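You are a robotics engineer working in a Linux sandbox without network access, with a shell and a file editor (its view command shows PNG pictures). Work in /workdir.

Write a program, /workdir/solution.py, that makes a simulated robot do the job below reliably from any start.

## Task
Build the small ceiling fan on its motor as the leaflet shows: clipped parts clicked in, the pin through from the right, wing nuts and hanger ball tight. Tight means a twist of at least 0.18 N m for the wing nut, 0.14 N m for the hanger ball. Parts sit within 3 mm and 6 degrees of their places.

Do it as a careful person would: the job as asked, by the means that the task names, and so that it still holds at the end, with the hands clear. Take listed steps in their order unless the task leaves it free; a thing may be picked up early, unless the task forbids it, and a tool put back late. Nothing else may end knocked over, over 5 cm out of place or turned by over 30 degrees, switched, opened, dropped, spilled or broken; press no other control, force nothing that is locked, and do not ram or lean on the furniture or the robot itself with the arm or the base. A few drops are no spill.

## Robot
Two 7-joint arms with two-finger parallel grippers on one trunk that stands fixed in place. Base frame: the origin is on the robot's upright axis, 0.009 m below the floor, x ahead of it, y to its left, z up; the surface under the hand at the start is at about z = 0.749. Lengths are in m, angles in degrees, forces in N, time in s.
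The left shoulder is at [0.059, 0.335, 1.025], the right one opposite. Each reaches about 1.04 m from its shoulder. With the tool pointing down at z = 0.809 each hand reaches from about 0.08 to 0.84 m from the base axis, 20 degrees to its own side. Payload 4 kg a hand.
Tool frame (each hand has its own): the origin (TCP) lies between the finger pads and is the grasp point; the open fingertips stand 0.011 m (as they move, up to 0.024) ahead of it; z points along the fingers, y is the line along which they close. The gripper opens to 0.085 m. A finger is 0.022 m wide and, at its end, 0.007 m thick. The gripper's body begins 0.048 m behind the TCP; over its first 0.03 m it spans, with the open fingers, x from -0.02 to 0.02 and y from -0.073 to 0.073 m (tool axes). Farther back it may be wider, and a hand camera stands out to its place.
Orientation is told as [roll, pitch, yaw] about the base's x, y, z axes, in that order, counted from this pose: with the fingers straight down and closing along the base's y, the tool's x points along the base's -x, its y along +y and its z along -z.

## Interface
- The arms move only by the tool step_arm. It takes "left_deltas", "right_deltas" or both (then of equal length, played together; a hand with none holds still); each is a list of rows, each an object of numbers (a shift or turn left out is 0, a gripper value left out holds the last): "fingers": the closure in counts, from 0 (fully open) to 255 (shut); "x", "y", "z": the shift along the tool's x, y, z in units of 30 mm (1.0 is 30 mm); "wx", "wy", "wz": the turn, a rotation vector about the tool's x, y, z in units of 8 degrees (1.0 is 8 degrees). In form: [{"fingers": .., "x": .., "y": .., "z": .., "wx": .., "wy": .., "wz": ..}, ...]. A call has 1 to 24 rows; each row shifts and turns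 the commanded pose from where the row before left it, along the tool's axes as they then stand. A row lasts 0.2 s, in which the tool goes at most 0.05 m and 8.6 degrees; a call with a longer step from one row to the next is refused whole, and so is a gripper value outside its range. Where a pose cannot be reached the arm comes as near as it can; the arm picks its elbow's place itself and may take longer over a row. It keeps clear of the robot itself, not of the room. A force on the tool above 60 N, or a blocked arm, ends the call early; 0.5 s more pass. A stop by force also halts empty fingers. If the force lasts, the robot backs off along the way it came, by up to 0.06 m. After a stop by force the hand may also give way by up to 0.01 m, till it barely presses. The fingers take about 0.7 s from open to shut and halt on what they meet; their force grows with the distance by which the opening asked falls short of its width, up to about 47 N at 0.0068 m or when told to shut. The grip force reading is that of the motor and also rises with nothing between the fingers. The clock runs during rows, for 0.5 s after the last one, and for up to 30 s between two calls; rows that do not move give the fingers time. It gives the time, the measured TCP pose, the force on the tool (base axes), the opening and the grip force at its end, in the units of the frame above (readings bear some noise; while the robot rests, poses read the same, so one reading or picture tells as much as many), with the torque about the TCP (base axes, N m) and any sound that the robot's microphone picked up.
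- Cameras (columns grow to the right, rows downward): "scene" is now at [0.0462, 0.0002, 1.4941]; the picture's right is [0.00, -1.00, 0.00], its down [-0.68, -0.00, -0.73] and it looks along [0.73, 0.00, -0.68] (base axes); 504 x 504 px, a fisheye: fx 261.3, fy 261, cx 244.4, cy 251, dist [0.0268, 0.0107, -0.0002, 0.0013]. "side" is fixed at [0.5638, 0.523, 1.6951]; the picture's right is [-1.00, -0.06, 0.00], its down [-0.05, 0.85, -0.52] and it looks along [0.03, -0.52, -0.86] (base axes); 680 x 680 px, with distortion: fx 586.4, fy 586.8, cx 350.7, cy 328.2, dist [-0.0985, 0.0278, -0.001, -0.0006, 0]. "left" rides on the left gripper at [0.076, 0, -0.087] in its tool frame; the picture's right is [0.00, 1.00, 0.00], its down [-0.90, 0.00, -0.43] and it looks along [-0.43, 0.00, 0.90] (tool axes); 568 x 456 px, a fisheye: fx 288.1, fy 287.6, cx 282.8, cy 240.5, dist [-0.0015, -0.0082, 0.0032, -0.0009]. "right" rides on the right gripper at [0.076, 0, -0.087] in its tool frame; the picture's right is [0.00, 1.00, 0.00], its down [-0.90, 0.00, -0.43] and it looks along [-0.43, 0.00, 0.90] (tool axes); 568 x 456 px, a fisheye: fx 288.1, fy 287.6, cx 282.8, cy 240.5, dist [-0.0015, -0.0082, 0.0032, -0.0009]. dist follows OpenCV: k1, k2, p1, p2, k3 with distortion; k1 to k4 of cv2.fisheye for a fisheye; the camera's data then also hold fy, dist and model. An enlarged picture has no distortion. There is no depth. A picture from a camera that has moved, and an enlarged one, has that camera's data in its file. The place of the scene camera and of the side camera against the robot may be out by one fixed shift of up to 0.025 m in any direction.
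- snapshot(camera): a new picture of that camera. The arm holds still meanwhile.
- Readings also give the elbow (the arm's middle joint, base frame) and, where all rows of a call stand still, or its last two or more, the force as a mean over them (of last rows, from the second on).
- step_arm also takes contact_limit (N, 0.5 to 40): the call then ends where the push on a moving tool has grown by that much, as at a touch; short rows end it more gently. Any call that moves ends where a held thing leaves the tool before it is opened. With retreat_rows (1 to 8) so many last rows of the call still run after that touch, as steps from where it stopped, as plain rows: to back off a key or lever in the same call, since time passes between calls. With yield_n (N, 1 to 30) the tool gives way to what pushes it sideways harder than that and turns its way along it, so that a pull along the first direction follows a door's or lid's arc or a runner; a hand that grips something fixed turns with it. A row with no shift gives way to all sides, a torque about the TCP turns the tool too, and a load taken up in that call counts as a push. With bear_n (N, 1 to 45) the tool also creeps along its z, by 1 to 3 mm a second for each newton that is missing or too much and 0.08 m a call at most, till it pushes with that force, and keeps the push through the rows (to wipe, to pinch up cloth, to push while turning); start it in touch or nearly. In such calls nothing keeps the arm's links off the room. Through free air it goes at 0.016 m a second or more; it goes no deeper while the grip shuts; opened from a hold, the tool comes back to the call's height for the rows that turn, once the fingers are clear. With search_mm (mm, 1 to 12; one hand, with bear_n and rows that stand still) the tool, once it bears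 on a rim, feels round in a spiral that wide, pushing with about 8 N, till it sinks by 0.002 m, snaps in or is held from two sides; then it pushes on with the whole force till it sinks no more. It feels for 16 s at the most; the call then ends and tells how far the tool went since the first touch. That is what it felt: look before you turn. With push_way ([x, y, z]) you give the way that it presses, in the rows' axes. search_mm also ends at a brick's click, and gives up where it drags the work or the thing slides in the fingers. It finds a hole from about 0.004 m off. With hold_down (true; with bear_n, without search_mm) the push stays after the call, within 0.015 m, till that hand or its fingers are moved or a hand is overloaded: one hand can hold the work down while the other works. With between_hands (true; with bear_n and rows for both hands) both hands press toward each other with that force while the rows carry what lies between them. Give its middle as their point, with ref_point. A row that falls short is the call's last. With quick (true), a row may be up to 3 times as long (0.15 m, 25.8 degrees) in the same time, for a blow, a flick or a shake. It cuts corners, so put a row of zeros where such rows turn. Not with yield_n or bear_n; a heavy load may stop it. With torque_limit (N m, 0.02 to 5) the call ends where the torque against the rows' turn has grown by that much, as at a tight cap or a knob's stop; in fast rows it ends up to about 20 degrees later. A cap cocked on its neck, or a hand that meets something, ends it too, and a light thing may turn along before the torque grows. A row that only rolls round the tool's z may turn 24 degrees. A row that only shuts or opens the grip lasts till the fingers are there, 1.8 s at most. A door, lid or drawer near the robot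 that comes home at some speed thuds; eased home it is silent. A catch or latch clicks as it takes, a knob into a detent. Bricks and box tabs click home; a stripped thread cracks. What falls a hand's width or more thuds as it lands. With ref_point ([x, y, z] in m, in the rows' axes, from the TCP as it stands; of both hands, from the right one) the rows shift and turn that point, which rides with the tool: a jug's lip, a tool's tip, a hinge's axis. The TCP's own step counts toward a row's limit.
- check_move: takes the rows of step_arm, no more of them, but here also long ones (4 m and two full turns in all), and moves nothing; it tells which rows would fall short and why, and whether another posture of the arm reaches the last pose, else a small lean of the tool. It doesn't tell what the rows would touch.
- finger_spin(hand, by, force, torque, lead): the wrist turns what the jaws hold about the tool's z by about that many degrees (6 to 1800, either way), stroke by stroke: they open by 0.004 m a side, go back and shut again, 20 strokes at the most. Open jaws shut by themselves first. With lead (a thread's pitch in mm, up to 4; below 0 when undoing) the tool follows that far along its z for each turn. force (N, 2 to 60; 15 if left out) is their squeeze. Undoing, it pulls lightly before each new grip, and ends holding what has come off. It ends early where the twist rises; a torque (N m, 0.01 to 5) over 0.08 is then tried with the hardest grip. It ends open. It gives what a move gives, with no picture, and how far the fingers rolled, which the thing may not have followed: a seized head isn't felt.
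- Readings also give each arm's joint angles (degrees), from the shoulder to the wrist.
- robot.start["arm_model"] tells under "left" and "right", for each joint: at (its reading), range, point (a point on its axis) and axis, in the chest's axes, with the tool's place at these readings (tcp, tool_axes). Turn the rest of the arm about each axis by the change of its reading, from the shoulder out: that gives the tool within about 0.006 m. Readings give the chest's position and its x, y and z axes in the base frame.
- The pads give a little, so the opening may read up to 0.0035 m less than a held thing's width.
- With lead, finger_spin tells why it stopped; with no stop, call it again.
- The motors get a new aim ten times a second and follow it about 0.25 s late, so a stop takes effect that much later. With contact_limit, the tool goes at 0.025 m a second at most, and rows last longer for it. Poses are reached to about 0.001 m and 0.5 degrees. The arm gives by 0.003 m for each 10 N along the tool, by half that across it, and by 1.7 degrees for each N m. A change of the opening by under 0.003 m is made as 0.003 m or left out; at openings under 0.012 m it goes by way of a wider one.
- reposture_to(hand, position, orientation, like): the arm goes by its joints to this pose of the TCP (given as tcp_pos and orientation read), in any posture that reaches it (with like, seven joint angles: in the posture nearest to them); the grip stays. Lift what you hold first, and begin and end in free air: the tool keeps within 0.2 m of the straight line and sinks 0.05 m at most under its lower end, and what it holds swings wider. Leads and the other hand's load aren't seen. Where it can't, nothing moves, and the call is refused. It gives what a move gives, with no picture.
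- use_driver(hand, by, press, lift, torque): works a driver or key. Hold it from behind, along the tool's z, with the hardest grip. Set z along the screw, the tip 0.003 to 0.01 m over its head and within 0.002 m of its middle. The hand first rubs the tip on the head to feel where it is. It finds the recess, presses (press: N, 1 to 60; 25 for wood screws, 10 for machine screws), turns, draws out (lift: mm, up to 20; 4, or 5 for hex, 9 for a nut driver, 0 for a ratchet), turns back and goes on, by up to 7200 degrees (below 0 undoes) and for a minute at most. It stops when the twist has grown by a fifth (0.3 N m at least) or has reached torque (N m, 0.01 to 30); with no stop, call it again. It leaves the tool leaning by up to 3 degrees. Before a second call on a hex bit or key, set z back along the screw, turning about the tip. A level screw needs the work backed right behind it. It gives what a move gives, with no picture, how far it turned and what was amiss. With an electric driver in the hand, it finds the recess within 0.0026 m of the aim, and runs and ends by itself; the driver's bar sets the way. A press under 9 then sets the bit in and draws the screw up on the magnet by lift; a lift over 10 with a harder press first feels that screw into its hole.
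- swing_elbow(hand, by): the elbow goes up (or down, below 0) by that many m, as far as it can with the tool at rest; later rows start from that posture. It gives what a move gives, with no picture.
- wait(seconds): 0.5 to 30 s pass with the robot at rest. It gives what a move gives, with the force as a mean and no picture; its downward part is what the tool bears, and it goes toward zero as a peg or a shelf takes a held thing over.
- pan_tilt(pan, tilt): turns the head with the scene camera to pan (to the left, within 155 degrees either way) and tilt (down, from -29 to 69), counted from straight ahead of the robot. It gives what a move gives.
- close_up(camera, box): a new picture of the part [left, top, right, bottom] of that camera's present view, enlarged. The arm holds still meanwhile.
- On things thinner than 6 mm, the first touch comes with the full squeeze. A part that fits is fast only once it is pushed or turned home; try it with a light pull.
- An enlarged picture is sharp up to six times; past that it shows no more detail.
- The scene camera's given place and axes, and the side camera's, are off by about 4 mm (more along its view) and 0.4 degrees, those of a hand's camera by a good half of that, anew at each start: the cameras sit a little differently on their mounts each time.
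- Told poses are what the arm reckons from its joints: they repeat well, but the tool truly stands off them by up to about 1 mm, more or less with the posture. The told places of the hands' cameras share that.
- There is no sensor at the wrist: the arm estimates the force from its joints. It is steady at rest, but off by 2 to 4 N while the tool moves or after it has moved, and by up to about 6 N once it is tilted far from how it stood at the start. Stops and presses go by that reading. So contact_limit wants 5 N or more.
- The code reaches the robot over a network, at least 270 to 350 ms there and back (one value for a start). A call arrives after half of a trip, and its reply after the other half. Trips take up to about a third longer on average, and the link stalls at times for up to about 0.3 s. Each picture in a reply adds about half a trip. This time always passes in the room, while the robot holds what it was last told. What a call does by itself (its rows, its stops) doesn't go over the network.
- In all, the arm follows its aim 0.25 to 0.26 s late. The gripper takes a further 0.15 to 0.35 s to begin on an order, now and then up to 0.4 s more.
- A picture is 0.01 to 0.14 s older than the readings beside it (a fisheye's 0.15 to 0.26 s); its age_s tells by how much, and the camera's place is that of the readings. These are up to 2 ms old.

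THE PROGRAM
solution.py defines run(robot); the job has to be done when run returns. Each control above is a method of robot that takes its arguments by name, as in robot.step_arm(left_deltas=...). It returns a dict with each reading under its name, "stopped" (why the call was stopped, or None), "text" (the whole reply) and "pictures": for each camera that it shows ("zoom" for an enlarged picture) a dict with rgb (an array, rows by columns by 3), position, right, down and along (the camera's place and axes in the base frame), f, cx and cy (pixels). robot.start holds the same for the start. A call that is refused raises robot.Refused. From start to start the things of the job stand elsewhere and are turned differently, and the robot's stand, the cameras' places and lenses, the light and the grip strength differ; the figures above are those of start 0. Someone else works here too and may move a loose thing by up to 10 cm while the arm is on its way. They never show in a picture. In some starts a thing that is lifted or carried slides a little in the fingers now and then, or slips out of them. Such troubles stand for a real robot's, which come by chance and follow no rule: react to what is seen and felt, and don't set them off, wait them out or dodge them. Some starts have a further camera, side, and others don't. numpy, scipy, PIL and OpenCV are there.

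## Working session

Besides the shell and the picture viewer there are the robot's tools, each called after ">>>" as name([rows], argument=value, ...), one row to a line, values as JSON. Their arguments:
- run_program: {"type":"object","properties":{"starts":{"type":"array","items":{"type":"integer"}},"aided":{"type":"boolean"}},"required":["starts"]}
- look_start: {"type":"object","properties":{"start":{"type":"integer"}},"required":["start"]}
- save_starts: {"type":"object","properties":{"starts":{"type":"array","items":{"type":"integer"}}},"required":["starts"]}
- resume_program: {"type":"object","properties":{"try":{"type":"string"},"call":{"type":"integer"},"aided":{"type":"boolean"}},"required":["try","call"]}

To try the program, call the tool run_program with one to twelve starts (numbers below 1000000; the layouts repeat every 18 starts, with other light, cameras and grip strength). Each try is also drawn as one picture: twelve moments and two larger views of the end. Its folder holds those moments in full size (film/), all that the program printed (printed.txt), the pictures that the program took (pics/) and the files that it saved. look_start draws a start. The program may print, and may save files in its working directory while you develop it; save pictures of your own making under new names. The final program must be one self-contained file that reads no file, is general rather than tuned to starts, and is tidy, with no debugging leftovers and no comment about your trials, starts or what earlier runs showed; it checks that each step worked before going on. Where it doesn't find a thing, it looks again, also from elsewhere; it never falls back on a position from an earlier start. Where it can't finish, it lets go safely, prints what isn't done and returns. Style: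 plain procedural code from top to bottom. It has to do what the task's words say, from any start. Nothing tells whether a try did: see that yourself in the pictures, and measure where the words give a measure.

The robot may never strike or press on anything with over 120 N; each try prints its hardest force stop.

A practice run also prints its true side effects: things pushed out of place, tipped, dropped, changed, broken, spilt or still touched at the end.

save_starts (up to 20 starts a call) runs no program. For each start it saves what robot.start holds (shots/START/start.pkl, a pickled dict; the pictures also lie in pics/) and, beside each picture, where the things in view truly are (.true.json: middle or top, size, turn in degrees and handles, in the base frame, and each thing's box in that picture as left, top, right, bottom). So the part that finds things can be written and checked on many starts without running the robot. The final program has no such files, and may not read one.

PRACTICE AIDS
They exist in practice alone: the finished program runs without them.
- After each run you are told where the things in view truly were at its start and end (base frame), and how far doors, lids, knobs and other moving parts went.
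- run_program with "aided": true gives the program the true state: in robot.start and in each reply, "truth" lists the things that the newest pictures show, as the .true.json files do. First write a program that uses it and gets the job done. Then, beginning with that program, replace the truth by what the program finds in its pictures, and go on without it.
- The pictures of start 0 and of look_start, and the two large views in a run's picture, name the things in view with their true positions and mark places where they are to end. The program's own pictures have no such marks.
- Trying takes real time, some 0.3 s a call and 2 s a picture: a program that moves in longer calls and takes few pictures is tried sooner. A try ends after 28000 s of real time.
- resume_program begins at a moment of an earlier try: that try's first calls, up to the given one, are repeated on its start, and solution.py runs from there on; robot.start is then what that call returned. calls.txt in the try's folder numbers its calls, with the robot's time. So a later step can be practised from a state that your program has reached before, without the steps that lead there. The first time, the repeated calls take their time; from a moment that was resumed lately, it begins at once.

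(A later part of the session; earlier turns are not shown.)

```bash
cd /workdir/dev; cat p4_fit.py p5_see.py
```

```text
# ---------------------------------------------------------------- fitting models to pictures

def view_of(picture, correction=np.eye(4)):
    told = shift(*1000 * picture["position"])
    told[:3, :3] = Rotation.from_matrix(np.c_[picture["right"], picture["down"], picture["along"]]).as_matrix()
    return {"told": told, "pose": told @ correction, "f": picture["f"], "gripper": [],
            "centre": np.array([picture["cx"], picture["cy"]]) - 0.5,
            "rgb": cv2.GaussianBlur(picture["rgb"].astype(np.float32), (0, 0), 0.8)}


def project(view, points):
    local = moved(inverse(view["pose"]), points)
    return view["centre"] + view["f"] * local[..., :2] / np.maximum(local[..., 2:], 1.0)


def in_picture(view, pixels, border=4):
    return np.all((pixels > border) & (pixels < np.array(view["rgb"].shape[1::-1]) - 1 - border), -1)


def sample(image, pixels):
    pixels = pixels.astype(np.float32)
    return cv2.remap(image, pixels[..., 0], pixels[..., 1], cv2.INTER_LINEAR, borderMode=cv2.BORDER_REPLICATE)


def hidden(eye, points, faces):
    """Which points have one of the triangles between them and the eye."""
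    rays, faces = points - eye, faces - eye
    axis = unit(rays.sum(0))
    across = np.array([np.cross(axis, X + Y), np.cross(axis, X - Y)]).T
    seen, spots = (v @ across / np.maximum(v @ axis, 1)[..., None] for v in (rays, faces))
    faces = faces[np.all((spots.min(1) < seen.max(0, initial=-9)) & (spots.max(1) > seen.min(0, initial=9)), 1)]
    sides = np.cross(faces, np.roll(faces, -1, 1))
    depth = np.sum(sides[:, 0] * faces[:, 2], 1)
    sides, depth = sides[depth < -1e-6], depth[depth < -1e-6]
    a, b, c = (rays @ sides[:, i].T for i in range(3))
    return np.any((a <= 0) & (b <= 0) & (c <= 0) & (a + b + c < 1.0002 * depth), 1)


def seen_edges(model, pose, view, blockers=(), most=700):
    """The numbers of the model's edge points that show in the view, and which of them are outline."""
    back = inverse(pose)
    eye = moved(back, view["pose"][:3, 3])
    left, right = (np.sum(model[side] * (eye - model["points"]), 1) > 0 for side in ("left", "right"))
    shown = np.flatnonzero((left != right) | (model["crease"] & left))
    shown = shown[in_picture(view, project(view, moved(pose, model["points"][shown])))]
    shown = shown[::len(shown) // (2 * most) + 1]
    for faces in [model["faces"], *(moved(back, blocker) for blocker in (*view["gripper"], *blockers))]:
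        shown = shown[~hidden(eye, model["points"][shown], faces)]
    return shown, (left != right)[shown]


def find_edges(model, pose, view, reach, blockers):
    """Searches the picture across each seen edge point for steps in colour."""
    shown, outline = seen_edges(model, pose, view, blockers)
    if len(shown) < 8:
        return None
    points = moved(pose, model["points"][shown])
    scale = view["f"] / np.median(moved(inverse(view["pose"]), points)[:, 2])
    pixels = project(view, points)
    along = unit(project(view, points + 0.1 * model["ways"][shown] @ pose[:3, :3].T) - pixels)
    across = along[:, ::-1] * [1, -1]
    half = int(reach * scale) + 3
    lines = pixels[:, None] + across[:, None] * np.arange(-half - 2, half + 3)[:, None]
    colours = sum(sample(view["rgb"], lines + along[:, None] * side) for side in (-2, 0, 2)) / 3
    rise = colours[:, 2:] - colours[:, :-2]
    rise = np.linalg.norm(rise - 0.55 * rise.mean(2, keepdims=True), axis=2)
    before, peak, after = rise[:, :-2], rise[:, 1:-1], rise[:, 2:]
    places = np.arange(-half, half + 1) + 0.5 * (after - before) / np.maximum(2 * peak - before - after, 1e-3)
    strength = (peak >= before) * (peak > after) * peak ** 2 / (peak ** 2 + 60) * (peak / (peak + 15)) ** 0.5
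    return {"view": view, "points": model["points"][shown], "pixels": pixels, "across": across, "scale": scale,
            "places": places, "strength": strength, "outline": outline}


def edge_errors(edges, pose, spread):
    """For each edge point: the way (mm) to its likeliest step, its weight, and how a shift would move it."""
    view, points = edges["view"], moved(pose, edges["points"])
    offsets = np.sum((project(view, points) - edges["pixels"]) * edges["across"], 1)
    errors = (edges["places"] - offsets[:, None]) / edges["scale"]
    weights = edges["strength"] * np.exp(-0.5 * np.minimum((errors / max(spread, 1.2 / edges["scale"])) ** 2, 60))
    best = np.arange(len(points)), weights.argmax(1)
    local = moved(inverse(view["pose"]), points)
    slopes = np.c_[edges["across"], -np.sum(edges["across"] * local[:, :2], 1) / local[:, 2]]
    slopes = slopes * view["f"] / local[:, 2:] / edges["scale"] @ view["pose"][:3, :3].T
    return errors[best], weights[best], slopes, points


def fit(model, guess, views, slack, reach=3.0, axes=np.eye(4), blockers=()):
    """The pose near the guess at which the model's edges meet the pictures', and their support (0 to 1).

    Slack tells how far the guess may be off: three shifts and three turns along the given axes.
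    """
    axes = axes[:3, :3]
    stiffness = np.diag(1 / np.r_[slack[:3], np.radians(slack[3:])] ** 2)
    pose, change = guess.copy(), np.zeros(6)
    for spread in np.geomspace(reach / 1.5, 0.2, 4):
        found = [edges for view in views if (edges := find_edges(model, pose, view, 2.2 * spread, blockers))]
        if not found:
            return guess, 0.0
        for narrowing in (1, 1, 1, 0.8, 0.8, 0.65):
            errors, weights, slopes, points = map(np.concatenate, zip(*(
                edge_errors(edges, pose, spread * narrowing) for edges in found)))
            rates = np.c_[slopes @ axes, np.cross(points - pose[:3, 3], slopes) @ axes]
            weighted = rates.T * weights / (0.6 + 2 * spread) ** 2
            delta = np.linalg.solve(weighted @ rates + stiffness, weighted @ errors - stiffness @ change)
            change += delta
            pose[:3, :3] = turn(np.degrees(axes @ delta[3:]))[:3, :3] @ pose[:3, :3]
            pose[:3, 3] += axes @ delta[:3]
    outline = np.concatenate([edges["outline"] for edges in found])
    return pose, np.average(weights, weights=0.3 + outline)


def calibrate(views, motor):
    """The motor's pose and the camera's offset from its told place that suit all the views best."""
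    correction, motor = np.eye(4), motor.copy()
    slack = np.r_[3, 3, 5, np.radians([0.4] * 3), 50, 50, 50, np.radians([0.15, 0.15, 10]), [0.35] * 3 * len(views)]
    change = np.zeros(len(slack))
    for spread in (4, 3, 2, 1.4, 1, 0.7, 0.5, 0.35, 0.25, 0.25):
        normal, pull, support = np.diag(slack ** -2), -change * slack ** -2, []
        for number, view in enumerate(views):
            own = slice(12 + 3 * number, 15 + 3 * number)
            view["pose"], pose = view["told"] @ correction, shift(*change[own]) @ motor
            edges = find_edges(MOTOR, pose, view, 2.2 * spread, ())
            if edges is None:
                return motor, correction, 0.0
            errors, weights, slopes, points = edge_errors(edges, pose, spread)
            axes, rates = view["pose"][:3, :3], np.zeros((len(errors), len(slack)))
            rates[:, :6] = -np.c_[slopes @ axes, np.cross(points - view["pose"][:3, 3], slopes) @ axes]
            rates[:, 6:12] = np.c_[slopes, np.cross(points - pose[:3, 3], slopes)]
            rates[:, own] = slopes
            weighted = rates.T * weights / (0.6 + 2 * spread) ** 2
            normal, pull = normal + weighted @ rates, pull + weighted @ errors
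            support.append(weights.mean())
        delta = np.linalg.solve(normal, pull)
        change += delta
        correction = correction @ shift(*delta[:3]) @ turn(np.degrees(delta[3:6]))
        motor[:3, :3] = turn(np.degrees(delta[9:12]))[:3, :3] @ motor[:3, :3]
        motor[:3, 3] += delta[6:9]
    return motor, correction, min(support)


# ---------------------------------------------------------------- finding things in pictures

LOOKS_LIKE = {"wood": ["wood"], "blue": ["blue"], "orange": ["blue", "wood"], "brass": ["wood", "orange"],
              "black": ["blue", "steel", "black"], "steel": ["blue", "steel", "black", "wood", "orange", "brass"]}


def colour_masks(view):
    """Masks of the parts' colours, judged against the bench's green as this camera first saw it."""
    tones = np.log(view["rgb"] + 8)
    if view["camera"] not in STATE["bench tone"]:
        greens = tones[(tones[..., 1] - tones[..., 0] > 0.02) & (tones[..., 1] - tones[..., 2] > -0.12)]
        STATE["bench tone"][view["camera"]] = np.median(greens[greens[:, 1] >= np.median(greens[:, 1])], 0)
    red, light, blue = np.moveaxis(tones - STATE["bench tone"][view["camera"]], -1, 0)
    red, blue = red - light, blue - light
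    masks = {"blue": blue > 0.2 + 0.2 * red, "orange": (red > 0.62) & (red - 0.5 * blue + 0.4 * light > 0.85),
             "brass": (blue < -0.25) & (red < 0.15 - 0.7 * blue) & (red < 0.66)}
    masks["wood"] = (red - blue > 0.33) & ~masks["orange"] & ~masks["brass"]
    plain = ~np.any(list(masks.values()), 0)
    masks["black"] = plain & (light < np.minimum(-1.2 + 4 * red, -0.4))
    masks["steel"] = plain & ((red + blue > 0.2) | (light > 0.4) | (light < -1.0))
    masks["white"] = (red > 0.12) & (light > -0.1)
    return masks


def paint(corners, size):
    """A mask of the triangles, whose corners are given in pixels."""
    mask = np.zeros(size, np.uint8)
    for face in np.round(np.clip(corners, -2000, 2000) * 16).astype(np.int32):
        cv2.fillConvexPoly(mask, face, 1, shift=4)
    return mask


def silhouette(view, solids, margin=0):
    faces = np.concatenate([np.zeros((0, 3, 3)), *solids])
    faces = faces[moved(inverse(view["pose"]), faces)[..., 2].min(1) > 10]
    mask = paint(project(view, faces), view["rgb"].shape[:2])
    return cv2.dilate(mask, np.ones((2 * margin + 1,) * 2, np.uint8)) > 0


def cast(view, points, height):
    """Where the rays from the camera through the points meet the level plane at this height."""
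    eye = view["pose"][:3, 3]
    return eye + (points - eye) * (height - eye[2]) / np.minimum(points[..., 2:] - eye[2], -1e-6)


def seen_at(view, pixels, height):
    rays = (np.asarray(pixels, float) - view["centre"]) / view["f"]
    return cast(view, moved(view["pose"], np.concatenate([rays, np.ones_like(rays[..., :1])], -1)), height)


def match(view, evidence, model, poses, middle, radius, cell):
    """Slides the model's silhouette, in each pose, over the evidence (1 for the thing, -1 against, 0 unknown).

    The poses stand at the middle; this gives each one's best place within the radius and its score (up to 1).
    """
    shadows = [(cast(view, moved(pose, model["faces"]), middle[2]) - middle)[..., 1::-1] / cell for pose in poses]
    size, slide = min(int(np.abs(shadows).max()) + 5, 150), int(radius / cell) + 1
    ticks = np.arange(-size - slide, size + slide + 1) * cell
    pixels = project(view, middle + np.stack([*np.meshgrid(ticks, ticks, indexing="ij"), 0 * np.diag(ticks)], -1))
    flat = sample(evidence.astype(np.float32), pixels) * in_picture(view, pixels, 0)
    found = []
    for pose, shadow in zip(poses, shadows):
        inside = paint(shadow + size, (2 * size + 1,) * 2).astype(np.float32)
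        around = cv2.dilate(inside, np.ones((7, 7), np.uint8)) - inside
        scores = cv2.matchTemplate(flat, 0.65 * inside / inside.sum() - 0.35 * around / around.sum(), cv2.TM_CCORR)
        _, score, _, (column, row) = cv2.minMaxLoc(scores)
        found.append((shift((row - slide) * cell, (column - slide) * cell) @ pose, score))
    return found


def match_motor(view, height):
    """The likeliest pose of the motor with its top at this height, and its score."""
    masks = colour_masks(view)
    middle = seen_at(view, np.array(view["rgb"].shape[1::-1]) / 2, height)
    poses = [shift(*middle) @ turn(Z * yaw) for yaw in range(0, 90, 3)]
    pose, score = max(match(view, 2.0 * masks["blue"] - 1, MOTOR, poses, middle, 320, 2), key=second)
    warmth, clip = view["rgb"][..., 0] - view["rgb"][..., 2], level(oblong(15, 29, 6, 6) - [26, 0], 4)
    poses = [pose @ turn(Z * 90 * quarter) for quarter in range(4)]
    return max(poses, key=lambda pose: sample(warmth, project(view, moved(pose, clip))[None]).mean()), score


def middle_of(name, pose):
    return moved(pose, PARTS[name]["middle"])


def solid_of(thing):
    return moved(thing["pose"], PARTS[thing["name"]]["model"]["faces"])


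def fixed_solids():
    return [moved(STATE["motor"], MOTOR["faces"]), moved(STATE["bench"], JIG["faces"])]


def evidence_for(name, view, others):
    """1 where the view has the part's colour, -1 where not, 0 where a known thing accounts for what shows."""
    colour = PARTS[name]["colour"]
    coloured, solids = colour_masks(view)[colour], fixed_solids() + [solid_of(thing) for thing in others]
    hues = ["blue", "steel", *(PARTS[thing["name"]]["colour"] for thing in others)]
    alike = [solid for solid, hue in zip(solids, hues) if hue in LOOKS_LIKE[colour]]
    beyond = [moved(STATE["leaflet"] @ shift(-6), LEAFLET["faces"] * 1.03),
              *(moved(STATE["bench"], box(-400, -236, y, y + 100, -1, 0)) for y in range(-800, 800, 100))]
    evidence = np.where(coloured, 1.0 - silhouette(view, alike, 3), 0.5 * silhouette(view, solids) - 1)
    return evidence * ~silhouette(view, view["gripper"] + beyond, 4)


def agreement(name, pose, view, evidence):
    inside = silhouette(view, [moved(pose, PARTS[name]["model"]["faces"])])
    shown = in_picture(view, project(view, moved(pose, PARTS[name]["model"]["points"]))).mean()
    return evidence[inside].mean() * shown if inside.any() else 0.0


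def recognise(name, view, evidence, pixel, radius, floor):
    """The part's likeliest pose near the pixel, resting at about this height, and its merit."""
    kind, guesses = PARTS[name], []
    for rest in kind["rests"]:
        middle = seen_at(view, pixel, floor + middle_of(name, rest)[2])
        poses = [shift(*middle[:2], floor) @ turn(Z * yaw) @ rest for yaw in range(0, 360, 10)]
        found = match(view, evidence, kind["model"], poses, middle, radius, kind["radius"] / 36)
        scores = np.array([score for _, score in found])
        guesses += [found[i] for i in np.flatnonzero(scores == ndimage.maximum_filter(scores, 7, mode="wrap"))]
    best = (None, -1.0)
    for guess, score in sorted(guesses, key=second)[:-5:-1]:
        if score > 0.15:
            pose, support = fit(kind["model"], guess, [view], [4, 4, 3, 4, 4, 8], 1.5 + kind["radius"] / 25)
            best = max(best, (pose, support + 0.5 * agreement(name, pose, view, evidence)), key=second)
    return best


def spot(name, view, others):
    """All that looks like this part in the view, as poses with their merits."""
    kind, evidence, found = PARTS[name], evidence_for(name, view, others), []
    floor = STATE["bench"][2, 3] + kind["perch"]
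    scale = view["f"] / (view["pose"][2, 3] - floor)
    density = cv2.GaussianBlur((evidence > 0).astype(np.float32), (0, 0), kind["radius"] * scale / 5)
    for _ in range(8):
        _, peak, _, pixel = cv2.minMaxLoc(density)
        if peak < 0.2:
            break
        pose, merit = recognise(name, view, evidence, pixel, kind["radius"], floor)
        cv2.circle(density, pixel, int(0.6 * kind["radius"] * scale), 0, -1)
        if merit > 0.4:
            found.append((pose, merit))
            solid = [moved(pose, kind["model"]["faces"])]
            density[silhouette(view, solid, int(kind["radius"] * scale / 5))] = 0
            evidence[silhouette(view, solid, 1)] = 0
    return found


def match_leaflet(view):
    """The pose of the leaflet's board, from the head's picture in which the motor was found."""
    motor, _ = match_motor(view, STATE["motor"][2, 3])
    view = view | {"pose": shift(*STATE["motor"][:3, 3] - motor[:3, 3]) @ view["pose"]}
    evidence = 2.0 * ndimage.binary_fill_holes(colour_masks(view)["white"]) - 1
    poses = [STATE["bench"] @ shift(250) @ turn(Z * yaw) for yaw in range(-30, 31, 3)]
    pose, _ = max(match(view, evidence, LEAFLET, poses, poses[0][:3, 3], 300, 6), key=second)
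    return fit(LEAFLET, pose, [view], [15, 15, 0.01, 0.01, 0.01, 4], 15)[0]


def overlap(a, b):
    """Whether two things are so near that they must be one and the same."""
    reach = max(np.sort(np.ptp(PARTS[thing["name"]]["model"]["points"], axis=0))[1] for thing in (a, b))
    return np.linalg.norm(middle_of(a["name"], a["pose"])[:2] - middle_of(b["name"], b["pose"])[:2]) < 0.5 * reach + 4


def spot_stood_rod(view, others):
    pose, support = fit(PARTS["downrod"]["model"], STATE["bench"] @ ROD_STAND, [view], [1, 1, 0.3, 1.5, 1.5, 0.1],
                        blockers=fixed_solids())
    share = agreement("downrod", pose, view, evidence_for("downrod", view, others))
    return [(pose, 2.0 + support)] if support > 0.3 and share > 0.15 else []


def take_stock(views, known):
    """The things in the views that are not yet among the known ones. Look-alikes compete for each place."""
    things = list(known)
    for names in (["blade"], ["yoke cover", "canopy"], ["clamp", "downrod"], ["hanger ball", "capacitor"],
                  ["terminal block"], ["pin"], ["wing nut"]):
        seen = [(name, pose, merit) for name in names if missing(name, things) for view in views
                for pose, merit in spot(name, view, things) + (spot_stood_rod(view, things) if name == "downrod" else [])]
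        for name, pose, merit in sorted(seen, key=lambda entry: -entry[2]):
            thing = {"name": name, "pose": pose, "merit": merit, "fitted": False, "sure": False}
            if missing(name, things) and not any(overlap(thing, rival) for rival in things if rival["name"] in names):
                things.append(thing)
    return things[len(known):]


def missing(name, things):
    return PARTS[name]["count"] - sum(thing["name"] == name for thing in things)
```

```bash
cd /workdir/dev; cat p6_move.py p7_plan.py
```

```text
# ---------------------------------------------------------------- moving clear of things

def all_but(thing):
    return [rival for rival in STATE["things"] if rival is not thing]


def cloud_of(name, pose):
    return moved(pose, PARTS[name]["model"]["cloud"])


def obstacles(things):
    fixed = [moved(STATE[key], model["cloud"]) for key, model in (("motor", MOTOR), ("bench", JIG), ("leaflet", LEAFLET))]
    return np.concatenate(fixed + [cloud_of(thing["name"], thing["pose"]) for thing in things])


def height_map(points, spread):
    """A function that tells how high the points rise within the spread of any places."""
    def cells(places):
        return tuple(np.moveaxis(np.clip(places[..., :2] / 5 + 300, 0, 599).astype(int), -1, 0))

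    heights = np.full((600, 600), STATE["bench"][2, 3], np.float32)
    np.maximum.at(heights, cells(points), points[:, 2].astype(np.float32))
    heights = cv2.dilate(heights, cv2.getStructuringElement(cv2.MORPH_ELLIPSE, (2 * int(spread / 5) + 1,) * 2))
    return lambda places: heights[cells(places)]


def room(points, pose, width, most=10.0):
    """How near the gripper comes to any of the points, up to the given distance."""
    local, boxes = moved(inverse(pose), points), gripper_boxes(width)
    local[:, 1] = abs(local[:, 1])
    lows, highs = boxes[:, 0::2], boxes[:, 1::2]
    local = local[np.all((local > lows.min(0) - most) & (local < highs.max(0) + most), 1)][:, None]
    return np.sqrt(np.sum((local - np.clip(local, lows, highs)) ** 2, 2).min(initial=most ** 2))


def travel(hand, goal, then=()):
    """Swings the arm round its shoulder to the goal, over all that stands between, and on along further poses."""
    load = STATE["load"]
    body = gripper_points(opening(hand), 5)
    if load:
        body = np.concatenate([body, cloud_of(load["name"], inverse(load["grip"]))[::7]])
    twist = read(hand, "joint angles")[6] * (1 if hand == "right" else -1)
    start, end = to_polar(hand, tool(hand), twist), to_polar(hand, goal, posture(hand, goal)[3])
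    course = np.linspace(start, end, 80)
    if "bench" in STATE:
        points = np.array([moved(from_polar(hand, values), body) for values in course])
        lifts = (height_map(obstacles(all_but(load)), 20)(points) + 20 - points[..., 2]).max(1)
        course[:, 2] = np.maximum(course[:, 2], (course[:, 2] + lifts)[lifts > 0].max(initial=0))
    poses = [from_polar(hand, values) for values in course]
    path = line(tool(hand), poses[0])
    for pose, following in zip(poses, poses[1:]):
        if len(line(path[-1], following)) > 1:
            path += line(path[-1], pose)
    for pose in (poses[-1], goal, *then):
        path += line(path[-1], within_reach(hand, pose), 35)
    if stopped := follow(hand, path + path[-1:])["stopped"]:
        raise Failed(stopped)
    if max(gap(tool(hand), path[-1])) > 5:
        raise Failed("the arm fell short")


def park(hand):
    facing = heading(STATE["bench"][:3, 0]) if "bench" in STATE else 0
    goal = from_polar(hand, [facing + (70 if hand == "left" else -70), 420, 1040, 0, 0, 0])
    if gap(tool(hand), goal)[0] > 70:
        travel(hand, goal)


# ---------------------------------------------------------------- looking

MOUNT = shift(76, 0, -87) @ turn(Y * -25.36) @ turn(Z * 90)


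def zoom(hand, point, half):
    """An enlarged picture from the hand's camera that shows so many mm to either side of the point."""
    lens = STATE["start"]["pictures"][hand]
    local = moved(inverse(tool(hand) @ MOUNT @ STATE["correction"][hand]), point)
    middle = [lens["cx"], lens["cy"]] + lens["f"] * np.radians(between(local, Z)) * unit(local[:2])
    radius = np.clip(lens["f"] * np.arctan(half / np.linalg.norm(local)), 44, 160)
    middle = np.clip(middle, radius, np.array(lens["rgb"].shape[1::-1]) - 1 - radius)
    reply = call("close_up", camera=hand, box=[int(v) for v in (*middle - radius, *middle + radius)])
    view = view_of(reply["pictures"]["zoom"], STATE["correction"][hand])
    return view | {"camera": hand, "gripper": [moved(tool(hand), gripper_solid(opening(hand)))]}


OUTLOOKS = np.array([(slant, side, aside) for slant in span(55, 5) for side in span(120, 15) for aside in (0, 10, 20)])
STANCES = np.array([turn(Z * side) @ turn(Y * (slant + aside)) @ turn(Z * 90) @ DOWN for slant, side, aside in OUTLOOKS])
SIGHTLINES = np.array([(turn(Z * side) @ turn(Y * slant))[:3, 2] for slant, side, _ in OUTLOOKS])


def sightline(slant, bearing):
    """The direction from a thing to a camera, with the bearing counted in the bench's frame."""
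    return (STATE["bench"] @ turn(Z * bearing) @ turn(Y * slant))[:3, 2]


def viewpoint(hand, point, distance, direction=Z):
    """An easy, safe pose from which the camera sees the point from about this direction, and its cost."""
    outward = turn(Z * heading(point - shoulder(hand)))
    poses = STANCES.copy()
    poses[:, :3, 3] = SIGHTLINES * distance
    poses = shift(*point) @ outward @ poses @ inverse(MOUNT)
    costs = (strain(hand, poses) + (between(moved(outward, SIGHTLINES), direction) / 15) ** 2
             + np.sum((OUTLOOKS[:, 1:] / [110, 30]) ** 2, 1))
    points = obstacles(STATE["things"])[::3]
    for index in np.argsort(costs)[:np.isfinite(costs).sum()]:
        pose = poses[index]
        if moved(pose, gripper_points(85))[:, 2].min() > STATE["bench"][2, 3] + 40 and room(points, pose, 85, 26) > 25:
            return pose, costs[index]
    return None, np.inf


def look(hand, point, distance, half, direction=Z):
    pose, _ = viewpoint(hand, point, distance, direction)
    if pose is None:
        raise Failed("no place to look from")
    park(other(hand))
    if opening(hand) < 80:
        fingers(hand, 85)
    travel(hand, pose)
    return zoom(hand, point, half)


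def nearer_hand(point):
    """The hand that looks at this point more easily, with a liking for the one that is already out."""
    return min(STATE["hands"], key=lambda hand: np.linalg.norm(point - shoulder(hand))
               + 0.4 * np.linalg.norm(point - tool(hand)[:3, 3]))


def set_motor(pose):
    STATE["motor"] = shift(*pose[:3, 3]) @ turn(Z * heading(pose[:3, 0]))
    STATE["bench"] = STATE["motor"] @ shift(0, 0, -MOTOR_HEIGHT)


def find_motor():
    """Looks round with the head till it sees the motor."""
    for pan, tilt in ((0, 48), (-40, 48), (40, 48), (-20, 40), (20, 40), (-75, 48), (75, 48), (0, 56)):
        call("pan_tilt", pan=pan, tilt=tilt)
        picture = call("close_up", camera="scene", box=[134, 141, 354, 361])["pictures"]["zoom"]
        view = view_of(picture) | {"camera": ("scene", pan, tilt)}
        motor, score = match_motor(view, 795)
        if score > 0.45:
            set_motor(motor)
            STATE["leaflet"] = match_leaflet(view)
            return view
    raise Failed("the motor is nowhere in sight")


def measure_motor(hand):
    """Looks at the motor from four sides, which also tells how the hand's camera truly sits."""
    views = [look(hand, STATE["motor"][:3, 3], 290, 160)]
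    heights = STATE["motor"][2, 3] + np.array(span(30))
    motor, _ = max((match_motor(views[0], height) for height in heights), key=second)
    motor, _ = fit(MOTOR, motor, views, [9, 9, 20, 0.3, 0.3, 5], 4)
    views += [look(hand, motor[:3, 3], 290, 115, sightline(*way)) for way in ((40, 95), (30, 180), (40, -95))]
    motor, correction, support = calibrate(views, motor)
    if support < 0.25:
        raise Failed("the motor could not be measured")
    STATE["correction"][hand] = correction
    return motor


def survey(direction=Z):
    """Pictures of the whole bench; the things in them that were not known are added."""
    places = [moved(STATE["bench"], [x * way + 30, y, 0]) for y, way in zip(range(400, -501, -225), (1, -1, 1, -1, 1))
              for x in (-150, 0, 150)]
    views = [look(nearer_hand(place), place, 420, 190, direction) for place in places]
    STATE["leaflet"], _ = fit(LEAFLET, STATE["leaflet"] @ shift(-5), views, [15, 15, 0.01, 0.01, 0.01, 3], 20)
    STATE["things"] += take_stock(views, STATE["things"])
    for thing in STATE["things"]:
        if not thing["fitted"] and not thing["sure"]:
            refit(thing, views)


def refit(thing, views, slack=(4, 4, 6, 6, 6, 6), reach=4.0):
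    """Fits the thing anew to those of the views that show it, and gives the support."""
    name, middle = thing["name"], middle_of(thing["name"], thing["pose"])
    views = sorted((view for view in views if in_picture(view, project(view, middle))),
                   key=lambda view: np.linalg.norm(view["pose"][:3, 3] - middle))[:4] or views[:1]
    blockers = fixed_solids() + [solid_of(rival) for rival in all_but(thing)]
    pose, support = fit(PARTS[name]["model"], thing["pose"], views, slack, reach, blockers=blockers)
    thing["pose"] = settled(name, pose)
    return support


def about(point, rotation):
    return shift(*point) @ turn(rotation) @ shift(*-point)


def settled(name, pose):
    """The pose, laid exactly into the rest that it is close to."""
    kind, middle, floor = PARTS[name], middle_of(name, pose), STATE["bench"][2, 3]
    if name == "pin":
        pose = pose @ turn(X * -heading(pose[2, [2, 1]]))
    for rest in kind["rests"] if name != "blade" else ():
        up = pose[:3, :3] @ rest[2, :3]
        for perch in (0, kind["perch"]):
            rise = floor + perch + middle_of(name, rest)[2] - middle[2]
            if between(up, Z) < (3 if name == "pin" else 8) and -4 < -rise < 2:
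                return shift(0, 0, rise) @ about(middle, swing(up, Z)) @ pose
    return shift(0, 0, max(floor - cloud_of(name, pose)[:, 2].min(), 0)) @ pose


def inspect(thing):
    """Measures a loose thing from two sides; it is struck off where it is not there."""
    name, kind = thing["name"], PARTS[thing["name"]]
    middle = middle_of(name, thing["pose"])
    hand, distance, half = nearer_hand(middle), 230 + kind["radius"], 20 + kind["radius"]
    blockers = np.concatenate(fixed_solids() + [solid_of(rival) for rival in all_but(thing)])
    ways = [sightline(slant, bearing) for slant in (15, 30, 45) for bearing in range(0, 360, 45)]
    options = [(way, *viewpoint(hand, middle, distance, way)) for way in ways]
    points = cloud_of(name, thing["pose"])[::20] + 2 * Z
    options = [((way, (pose @ MOUNT)[:3, 3]), cost + between(way, Z) / 30) for way, pose, cost in options if cost < 50]
    options = [(option, cost + 15 * hidden(option[1], points, blockers).mean()) for option, cost in options]
    if not options:
        raise Failed(f"the {name} cannot be looked at")
    (way, eye), _ = min(options, key=second)
    (second_way, _), _ = min(options, key=lambda o: o[1] + (min(between(o[0][1] - middle, eye - middle) - 40, 0) / 8) ** 2)
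    views = [look(hand, middle, distance, half, direction) for direction in (way, second_way)]
    if refit(thing, views) < 0.27:
        STATE["things"] = all_but(thing)
        raise Failed(f"the {name} is not where it was")
    if name in ("capacitor", "terminal block"):
        find_top(thing, hand)
    thing["sure"] = True


def find_top(thing, hand):
    """Turns a block's pose so that its z points out of the face with the screws or the print."""
    name, marks = thing["name"], []
    poses = [thing["pose"], thing["pose"] @ about(PARTS[name]["middle"], X * 180)]
    for pose in poses:
        top, normal = pose @ shift(*2 * PARTS[name]["middle"]), pose[:3, 2]
        if normal[2] < -0.5:
            marks.append(0.0)
            continue
        view = look(hand, top[:3, 3], 230, 30, unit(normal + 1.1 * Z))
        grid = np.dstack([*np.meshgrid(np.linspace(-3.5, 3.5, 20), np.linspace(-11, 11, 60)), np.zeros((60, 20))])
        tones = np.log(sample(view["rgb"], project(view, moved(top, grid))) + 8)[..., 2]
        mark = np.mean(np.std(tones - ndimage.gaussian_filter1d(tones, 8, axis=0), axis=0))
        facing = normal @ unit(view["pose"][:3, 3] - top[:3, 3])
        note("top", name, mark, facing)
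        marks.append(np.log(mark / 0.035) * np.clip(facing - 0.1, 0, 0.4))
    thing["pose"] = poses[int(np.argmax(marks))]


# ---------------------------------------------------------------- choosing grips

ROUND = [turn(Z * angle) for angle in range(0, 360, 15)]
PIN_SEAT = shift(0, -8.55, 18.8) @ turn(Z * 90)

# In the leaflet's order: where the hand lets go of the part (on the motor, or on each of its arms),
# the turns that make no difference, and how far before that place the part begins to go on.
SEATS = {
    "terminal block": (shift(-26), ROUND[::12], 6),
    "capacitor": (shift(26), ROUND[::12], 6),
    "blade": (shift(), ROUND[:1], 21),
    "clamp": (shift(0, 0, 5), ROUND[::12], 16),
    "wing nut": (shift(0, 0, 19), ROUND, 2),
    "downrod": (shift(0, 0, 5), ROUND[::12], 27),
    "pin": (PIN_SEAT @ shift(-7), [turn(X * angle) for angle in span(30)], 23),
    "yoke cover": (shift(), ROUND, 130),
    "canopy": (shift(0, 0, 55.3), ROUND, 75),
    "hanger ball": (shift(0, 0, 128), ROUND, 2),
}


def free_seats(name):
    seat, turns, _ = SEATS[name]
    seats = [STATE["motor"] @ base @ seat for base in (ARMS if PARTS[name]["count"] == 4 else [np.eye(4)])]
    taken = [thing["pose"] for thing in STATE["things"] if thing["name"] == name and thing["fitted"]]
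    return [seat @ twist for seat in seats if all(gap(seat, pose)[0] > 30 for pose in taken) for twist in turns]


def way_out(name):
    """The direction from which the part comes to its seat."""
    return -STATE["motor"][:3, 1] if name == "pin" else Z


def fan_points():
    return np.concatenate([cloud_of("blade", STATE["motor"] @ arm) for arm in ARMS])


def resting_places(thing, count):
    """Poses in which the thing could be put down on the open bench, clear of the fan's blades."""
    name, floor, random = thing["name"], STATE["bench"][2, 3], STATE["random"]
    points = obstacles(all_but(thing))
    heights = height_map(points, 8) if name == "blade" else height_map(np.concatenate([points, fan_points()]), 30)
    places, outline = [], PARTS[name]["model"]["cloud"][::9]
    for _ in range(30 * count):
        rest = PARTS[name]["rests"][random.integers(len(PARTS[name]["rests"]))]
        local = shift(random.uniform(-210, 230), random.uniform(-560, 560)) @ turn(Z * random.uniform(0, 360)) @ rest
        if moved(local, outline)[:, 0].min() > -222 and heights(moved(STATE["bench"] @ local, outline)).max() < floor + 1:
            places.append(STATE["bench"] @ local)
            if len(places) == count:
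                break
    return places


def lift_off_bench(poses, width):
    """How much these tool poses must be raised for the gripper to clear the bench."""
    lowest = (poses[..., 2, :3] @ gripper_points(width).T).min(-1) + poses[..., 2, 3]
    return np.maximum(STATE["bench"][2, 3] + 0.7 - lowest, 0)


def best_access(points, pose, width, ways):
    """The cost, the direction of approach and the opening with which the gripper best gets to the pose."""
    best = (np.inf, None, None)
    for spare in (14, 7):
        jaw = min(width + spare, 85)
        for way in ways:
            free = room(points, pose, jaw, spare / 2)
            for back in (10, 25, 45, 70):
                free = room(points, shift(*way * back) @ pose, jaw, free) if free > 0.3 else 0
            if free > 0.3 and 3 / free < best[0]:
                best = (3 / free, way, jaw)
            if free > 3.5:
                return best
    return best


def plan(thing, seats, stopovers=0, ends=None):
    """The first move of the cheapest way to bring the thing to one of the seats (or other ends).

    The way may lead over resting places, where the grip or the hand is changed.
    """
    name, hands = thing["name"], STATE["hands"]
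    holds, ends = PARTS[name]["grips"], seats if ends is None else ends
    places = np.array([thing["pose"], *ends, *resting_places(thing, stopovers)])
    poses, final = places[:, None] @ holds["pose"], slice(1, 1 + len(ends))
    lifts, leans = np.zeros(poses.shape[:2]), between(poses[..., :3, 2], -Z)
    for width in np.unique(holds["width"]):
        lifts[:, holds["width"] == width] = lift_off_bench(poses[:, holds["width"] == width], width)
    possible = (leans < 68) & (lifts < 4)
    costs = np.full((len(hands), *lifts.shape), np.inf)
    for number, hand in enumerate(hands):
        costs[number][possible] = strain(hand, poses[possible]) + (leans[possible] / 50) ** 2
    take = costs + holds["cost"] + np.where(lifts < 1.5, 2 * lifts, np.inf)
    put = costs + 0.4 * lifts + np.linalg.norm(places[:, None, :3, 3] - places[0, :3, 3], axis=2) / 600
    if seats:
        slants = between((poses[final] @ MOUNT)[..., :3, 3] - places[final, None, :3, 3], way_out(name))
        put[:, final] += np.where(holds["seats"], (slants / 45) ** 2, np.inf)
        for number, hand in enumerate(hands):
            later = shift(*way_out(name) * SEATS[name][2]) @ places[final] @ turn(Z * -FIRST_TURN.get(name, 0))
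            put[number, final] += strain(hand, later[:, None] @ holds["pose"])
    take, put = np.hstack(take), np.hstack(put)
    around, access = obstacles(all_but(thing)), {}
    for _ in range(600):
        onward = np.full(len(places), np.inf)
        for _ in range(3 if stopovers else 1):
            onward[final], onward[0] = 0, np.inf
            holding = (put + onward[:, None]).min(0)
            onward = (take + holding).min(1) + 2
        total, onward[final], onward[0] = onward[0], 0, np.inf
        if np.isinf(total):
            break
        route, place = [], 0
        while onward[place] > 0:
            choice = (take[place] + holding).argmin()
            route += [(place, choice), (place := (put[:, choice] + onward).argmin(), choice)]
        fresh = [(place, choice % len(holds["cost"])) for place, choice in route]
        for place, hold in [key for key in fresh if key not in access][:1]:
            points = np.concatenate([around, cloud_of(name, places[place])])
            pose = shift(0, 0, lifts[place, hold]) @ poses[place, hold]
            points = points[np.linalg.norm(points - moved(pose, -70 * Z), axis=1) < 190]
            ways = [way_out(name)] if 0 < place <= len(seats) else [Z, -pose[:3, 2]]
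            access[place, hold] = best_access(points, pose, holds["span"][hold], ways)
            take[place, hold::len(holds["cost"])] += access[place, hold][0]
            put[place, hold::len(holds["cost"])] += access[place, hold][0]
            break
        else:
            (_, hold), (place, _) = fresh[:2]
            return {"thing": thing, "hand": hands[route[0][1] // len(holds["cost"])], "grip": holds["pose"][hold],
                    "width": holds["width"][hold], "take": access[0, hold][1:], "put": access[place, hold][1:],
                    "place": places[place], "final": place <= len(ends), "cost": total, "legs": len(route) // 2}
    return {"cost": np.inf}


FIRST_TURN = {"wing nut": 90, "hanger ball": 90}
```

```bash
cd /workdir/dev; cat dv.py t_plan.py t_survey.py x_util.py sheet.py
```

```text
import sys,glob,pickle,time
for f in sorted(glob.glob('/workdir/dev/p[0-9]*.py')): exec(compile(open(f).read(),f,'exec'))
np.set_printoptions(suppress=True,precision=2,linewidth=200)
def overlay(view,items,size=None,blockers=()):
    im=np.ascontiguousarray(view['rgb'][:,:,::-1].clip(0,255).astype('uint8'))
    for model,pose in items:
        s,o=seen_edges(model,pose,view,blockers)
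        for p,k in zip(project(view,moved(pose,model['points'][s])),o): cv2.circle(im,tuple((p*16).round().astype(int).tolist()),12,(0,0,255) if k else (0,255,255),-1,cv2.LINE_AA,4)
    return cv2.resize(im,(size,size),interpolation=cv2.INTER_AREA) if size else im
def sheet(ims,cols,name='/workdir/my/a.png'):
    ims=list(ims)+[ims[0]*0]*(-len(ims)%cols); cv2.imwrite(name,np.vstack([np.hstack(ims[i:i+cols]) for i in range(0,len(ims),cols)]))
def desc(T): return '%s tilt %.1f yaw %.1f'%(T[:3,3],between(T[:3,2],Z),heading(T[:3,0]))
def fit_dims(make,dims,groups,spreads=(1.0,.6,.4,.25,.2,.15),vs=0.3,prior=2.0):
    """groups: list of [pose, views, slack(, blockers)]; per-view shifts allowed (sigma vs)."""
    dims=np.array(dims,float); nd=len(dims); nv=sum(len(g[1]) for g in groups); n=nd+6*len(groups)+3*nv; x=np.zeros(n)
    K=np.diag(1/np.r_[np.full(nd,prior),np.concatenate([np.r_[g[2][:3],np.radians(g[2][3:])] for g in groups]),np.full(3*nv,vs)]**2)
    for sp in np.repeat(spreads,3):
        m=make(*dims); D=[]
        for i in range(nd):
            for e in (1e-3,-1e-3,2e-4,-2e-4):
                q=make(*(dims+e*np.eye(nd)[i]))['points']
                if q.shape==m['points'].shape and abs(q-m['points']).max()<.05: D.append((q-m['points'])/e); break
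            else: D.append(m['points']*0)
        D=np.array(D); A=K.copy(); b=-K@x; k=0; sc=[]
        for gi,g in enumerate(groups):
            for v in g[1]:
                o=nd+6*len(groups)+3*k; k+=1; T=shift(*x[o:o+3])@g[0]; bl=g[3] if len(g)>3 else ()
                e=find_edges(m,T,v,2.5*sp,bl)
                if not e: continue
                s,_=seen_edges(m,T,v,bl); er,w,sl,P=edge_errors(e,T,sp); J=np.zeros((len(er),n)); sc.append(w.mean())
                J[:,:nd]=np.einsum('dni,ni->nd',D[:,s],sl@T[:3,:3]); J[:,nd+6*gi:nd+6*gi+6]=np.c_[sl,np.cross(P-T[:3,3],sl)]; J[:,o:o+3]=sl
                W=J.T*w/(.3+2*sp)**2; A+=W@J; b+=W@er
        d=np.linalg.solve(A,b); x+=d; dims+=d[:nd]
        for gi,g in enumerate(groups):
            q=d[nd+6*gi:nd+6*gi+6]; g[0]=g[0].copy(); g[0][:3,:3]=turn(np.degrees(q[3:]))[:3,:3]@g[0][:3,:3]; g[0][:3,3]+=q[:3]
    print('dims',dims,'score %.2f'%np.mean(sc),'shift rms %.2f'%x[-3*nv:].std(),desc(groups[0][0]))
    return make(*dims),dims
def load(n):
    D=pickle.load(open(glob.glob('/workdir/runs/0[01][09]_start%d/data.pkl'%n)[0],'rb'))
    return D
def fl(v): return v|{'rgb':v['rgb'].astype(np.float32)}
def pic(v,size=None):
    im=np.ascontiguousarray(v['rgb'][:,:,::-1].clip(0,255).astype('uint8'))
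    return cv2.resize(im,(size,size),interpolation=cv2.INTER_AREA) if size else im
SETS=[0,1,2,3,4,5,6,8,10,12,14,17]
def prep(v):
    v=fl(v); v['camera']=v.get('hand','scene')
    v['gripper']=[moved(v['tool'],np.concatenate([box(a,b,s*c,s*d,e,f) for a,b,c,d,e,f in gripper_boxes(v['opening'])[:5] for s in (1,-1)]))] if 'tool' in v else []
    return v
def setup(n):
    D=load(n); STATE['bench tone']={}; STATE['motor']=D['M']['right']; STATE['bench']=STATE['motor']@shift(0,0,-53)
    for h in HANDS: colour_masks(prep(D['cal'][h][0]))
    return D
TN={'small blade':'blade','blade clamp':'clamp','short downrod':'downrod','clevis pin':'pin','yoke cover':'yoke cover','ceiling canopy':'canopy','wing nut':'wing nut'}
def check(things,truth):
    out=[]
    for t in things:
        c=[1000*np.array(q['centre'])-middle_of(t['name'],t['pose']) for q in truth if TN.get(q['name'])==t['name']]
        e=min(np.linalg.norm(x[:2]) for x in c) if c else -1
        out.append('%s %.2f/%.0f%s'%(t['name'].split()[-1],t['merit'],e,'!!!' if e>10 else ''))
    print(len(things),' '.join(out))
def why(t,place,ways=None):
    name=t['name']; H=PARTS[name]['grips']; P=place@H['pose']; pts=np.concatenate([obstacles(all_but(t)),cloud_of(name,place)]); R=[]; cnt=[0,0,0]
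    for i,p in enumerate(P):
        l=lift_off_bench(p,H['width'][i]); lean=between(p[:3,2],-Z)
        if l>1.5 or lean>68: continue
        cnt[0]+=1; st=[float(strain(h,p)) for h in HANDS]
        if min(st)==np.inf: continue
        cnt[1]+=1; p=shift(0,0,l)@p; q=pts[np.linalg.norm(pts-p[:3,3],axis=1)<250]; a=best_access(q,p,H['span'][i],ways or [Z,-p[:3,2]])
        loc=moved(inverse(p),q); loc[:,1]=abs(loc[:,1]); B=gripper_boxes(H['span'][i]+7); hit=np.all((loc[:,None]>B[:,0::2]-.3)&(loc[:,None]<B[:,1::2]+.3),2)
        R.append((round(a[0],1),round(lean),np.round(st,1).tolist(),np.flatnonzero(hit.any(0)).tolist(),moved(inverse(STATE['bench']),q[hit.any(1)][:1]).round().tolist()))
    print('  why',name,desc(inverse(STATE['bench'])@place),cnt,sum(r[0]<99 for r in R),[str(r).replace('np.float64','') for r in sorted(R)[:3]])
exec(open('/workdir/dev/dv.py').read())
def note(*a): print(*a)
for n in (map(int,sys.argv[1:]) if sys.argv[1:] else SETS):
    D=setup(n); th,STATE['leaflet']=pickle.load(open('/workdir/my/things%d.pkl'%n,'rb'))
    STATE.update(start=pickle.load(open('/workdir/shots/%d/start.pkl'%n,'rb')),hands=HANDS,random=np.random.default_rng(0),load=None)
    th=[t for t in th if t['name']!='downrod']+[dict(name='downrod',pose=STATE['bench']@ROD_STAND)]
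    STATE['things']=th; vs=[prep(v) for v in D['survey']]+[prep(v) for c in D['close'] for v in c[1]]
    for t in th:
        t.update(fitted=False,sure=False)
        if t['name']!='downrod': refit(t,vs)
    out=[]; T=time.time()
    for name in SEATS:
        for t in sorted([t for t in th if t['name']==name],key=lambda t:gap(t['pose'],STATE['motor'])[0]):
            t0=time.time(); S=free_seats(name); m=plan(t,S); c0=m['cost']
            if c0>9: m=plan(t,S,300)
            out.append('%s %.0f'%(name.split()[-1],c0)+('>%.0f'%m['cost'] if c0>9 else '')+('%s%d'%(m['hand'][0],m['legs']) if 'hand' in m else '!!!')+(' (%.0fs)'%(time.time()-t0) if time.time()-t0>3 else ''))
            if m['cost']>25: why(t,t['pose']); why(t,S[len(S)//2],[way_out(name)])
            t['fitted']=True; t['pose']=m['place'] if m.get('final') else S[0]
    print(n,', '.join(out),'%.0fs'%(time.time()-T))
exec(open('/workdir/dev/dv.py').read())
for n in (map(int,sys.argv[1:]) if sys.argv[1:] else SETS):
    D=setup(n); t=time.time(); STATE['leaflet']=match_leaflet(prep(D['head'][-1])); print(n,'leaflet',desc(inverse(STATE['bench'])@STATE['leaflet']))
    STATE['leaflet']=fit(LEAFLET,STATE['leaflet']@shift(-10),[prep(v) for v in D['survey']],[15,15,.01,.01,.01,3],20)[0]; print(desc(inverse(STATE['bench'])@STATE['leaflet']))
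    th=take_stock([prep(v) for v in D['survey']],[]); check(th,D['truth']); print('%.0fs'%(time.time()-t))
    pickle.dump((th,STATE['leaflet']),open('/workdir/my/things%d.pkl'%n,'wb'))

import pickle, time
np.set_printoptions(suppress=True, precision=2, linewidth=200)
def at(x,y,z,yaw=180,lean=(0,0,0)): return shift(x,y,z)@turn(lean)@turn(Z*yaw)@DOWN
def mv(h,T,st=45,an=8,quiet=False,**k):
    r=follow(h,glide(tool(h),T,st,an,way_round(h,T)),**k)
    if not quiet or gap(tool(h),T)[0]>4: print('mv',h,T[:3,3],'err',tool(h)[:3,3]-T[:3,3],'%.2f'%gap(tool(h),T)[1],read(h,'contact_force'),read(h,'joint angles').round(),r['stopped'] or '')
    return r
def extra(r): return {k:r[k] for k in r if k not in STATE['start'] and k not in('truth','pictures') and 'joints allow' not in k}
def show(h,r,tag=''): print(tag,r['stopped'],tool(h)[:3,3],read(h,'contact_force'),read(h,'torque'),'w%.1f'%opening(h),'t',r['clock'],extra(r))
def init(robot):
    STATE.update(robot=robot,start=robot.start,reading=robot.start)
    if 'arm_model' not in robot.start:
        STATE['start']=pickle.load(open('/workdir/shots/0/start.pkl','rb')); call('wait',seconds=0.5)
def small(v): return v|{'rgb':v['rgb'].round().astype(np.uint8)}
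import sys,cv2,numpy as np,os
out=sys.argv[1]; cols=int(sys.argv[2]); size=int(sys.argv[3]); fs=sys.argv[4:]
rot=os.environ.get('ROT')
ims=[]
for f in fs:
    im=cv2.imread(f)
    if rot: im=im[::-1,::-1].copy()
    s=size/max(im.shape[:2]); im=cv2.resize(im,None,fx=s,fy=s,interpolation=cv2.INTER_AREA if s<1 else cv2.INTER_CUBIC)
    cv2.putText(im,os.path.basename(f)[:-4],(3,14),0,0.5,(0,0,255),1); ims.append(im)
H=max(i.shape[0] for i in ims); W=max(i.shape[1] for i in ims)
rows=-(-len(ims)//cols); S=np.zeros((rows*H,cols*W,3),np.uint8)
for k,i in enumerate(ims): S[k//cols*H:k//cols*H+i.shape[0],k%cols*W:k%cols*W+i.shape[1]]=i
cv2.imwrite(out,S)
```

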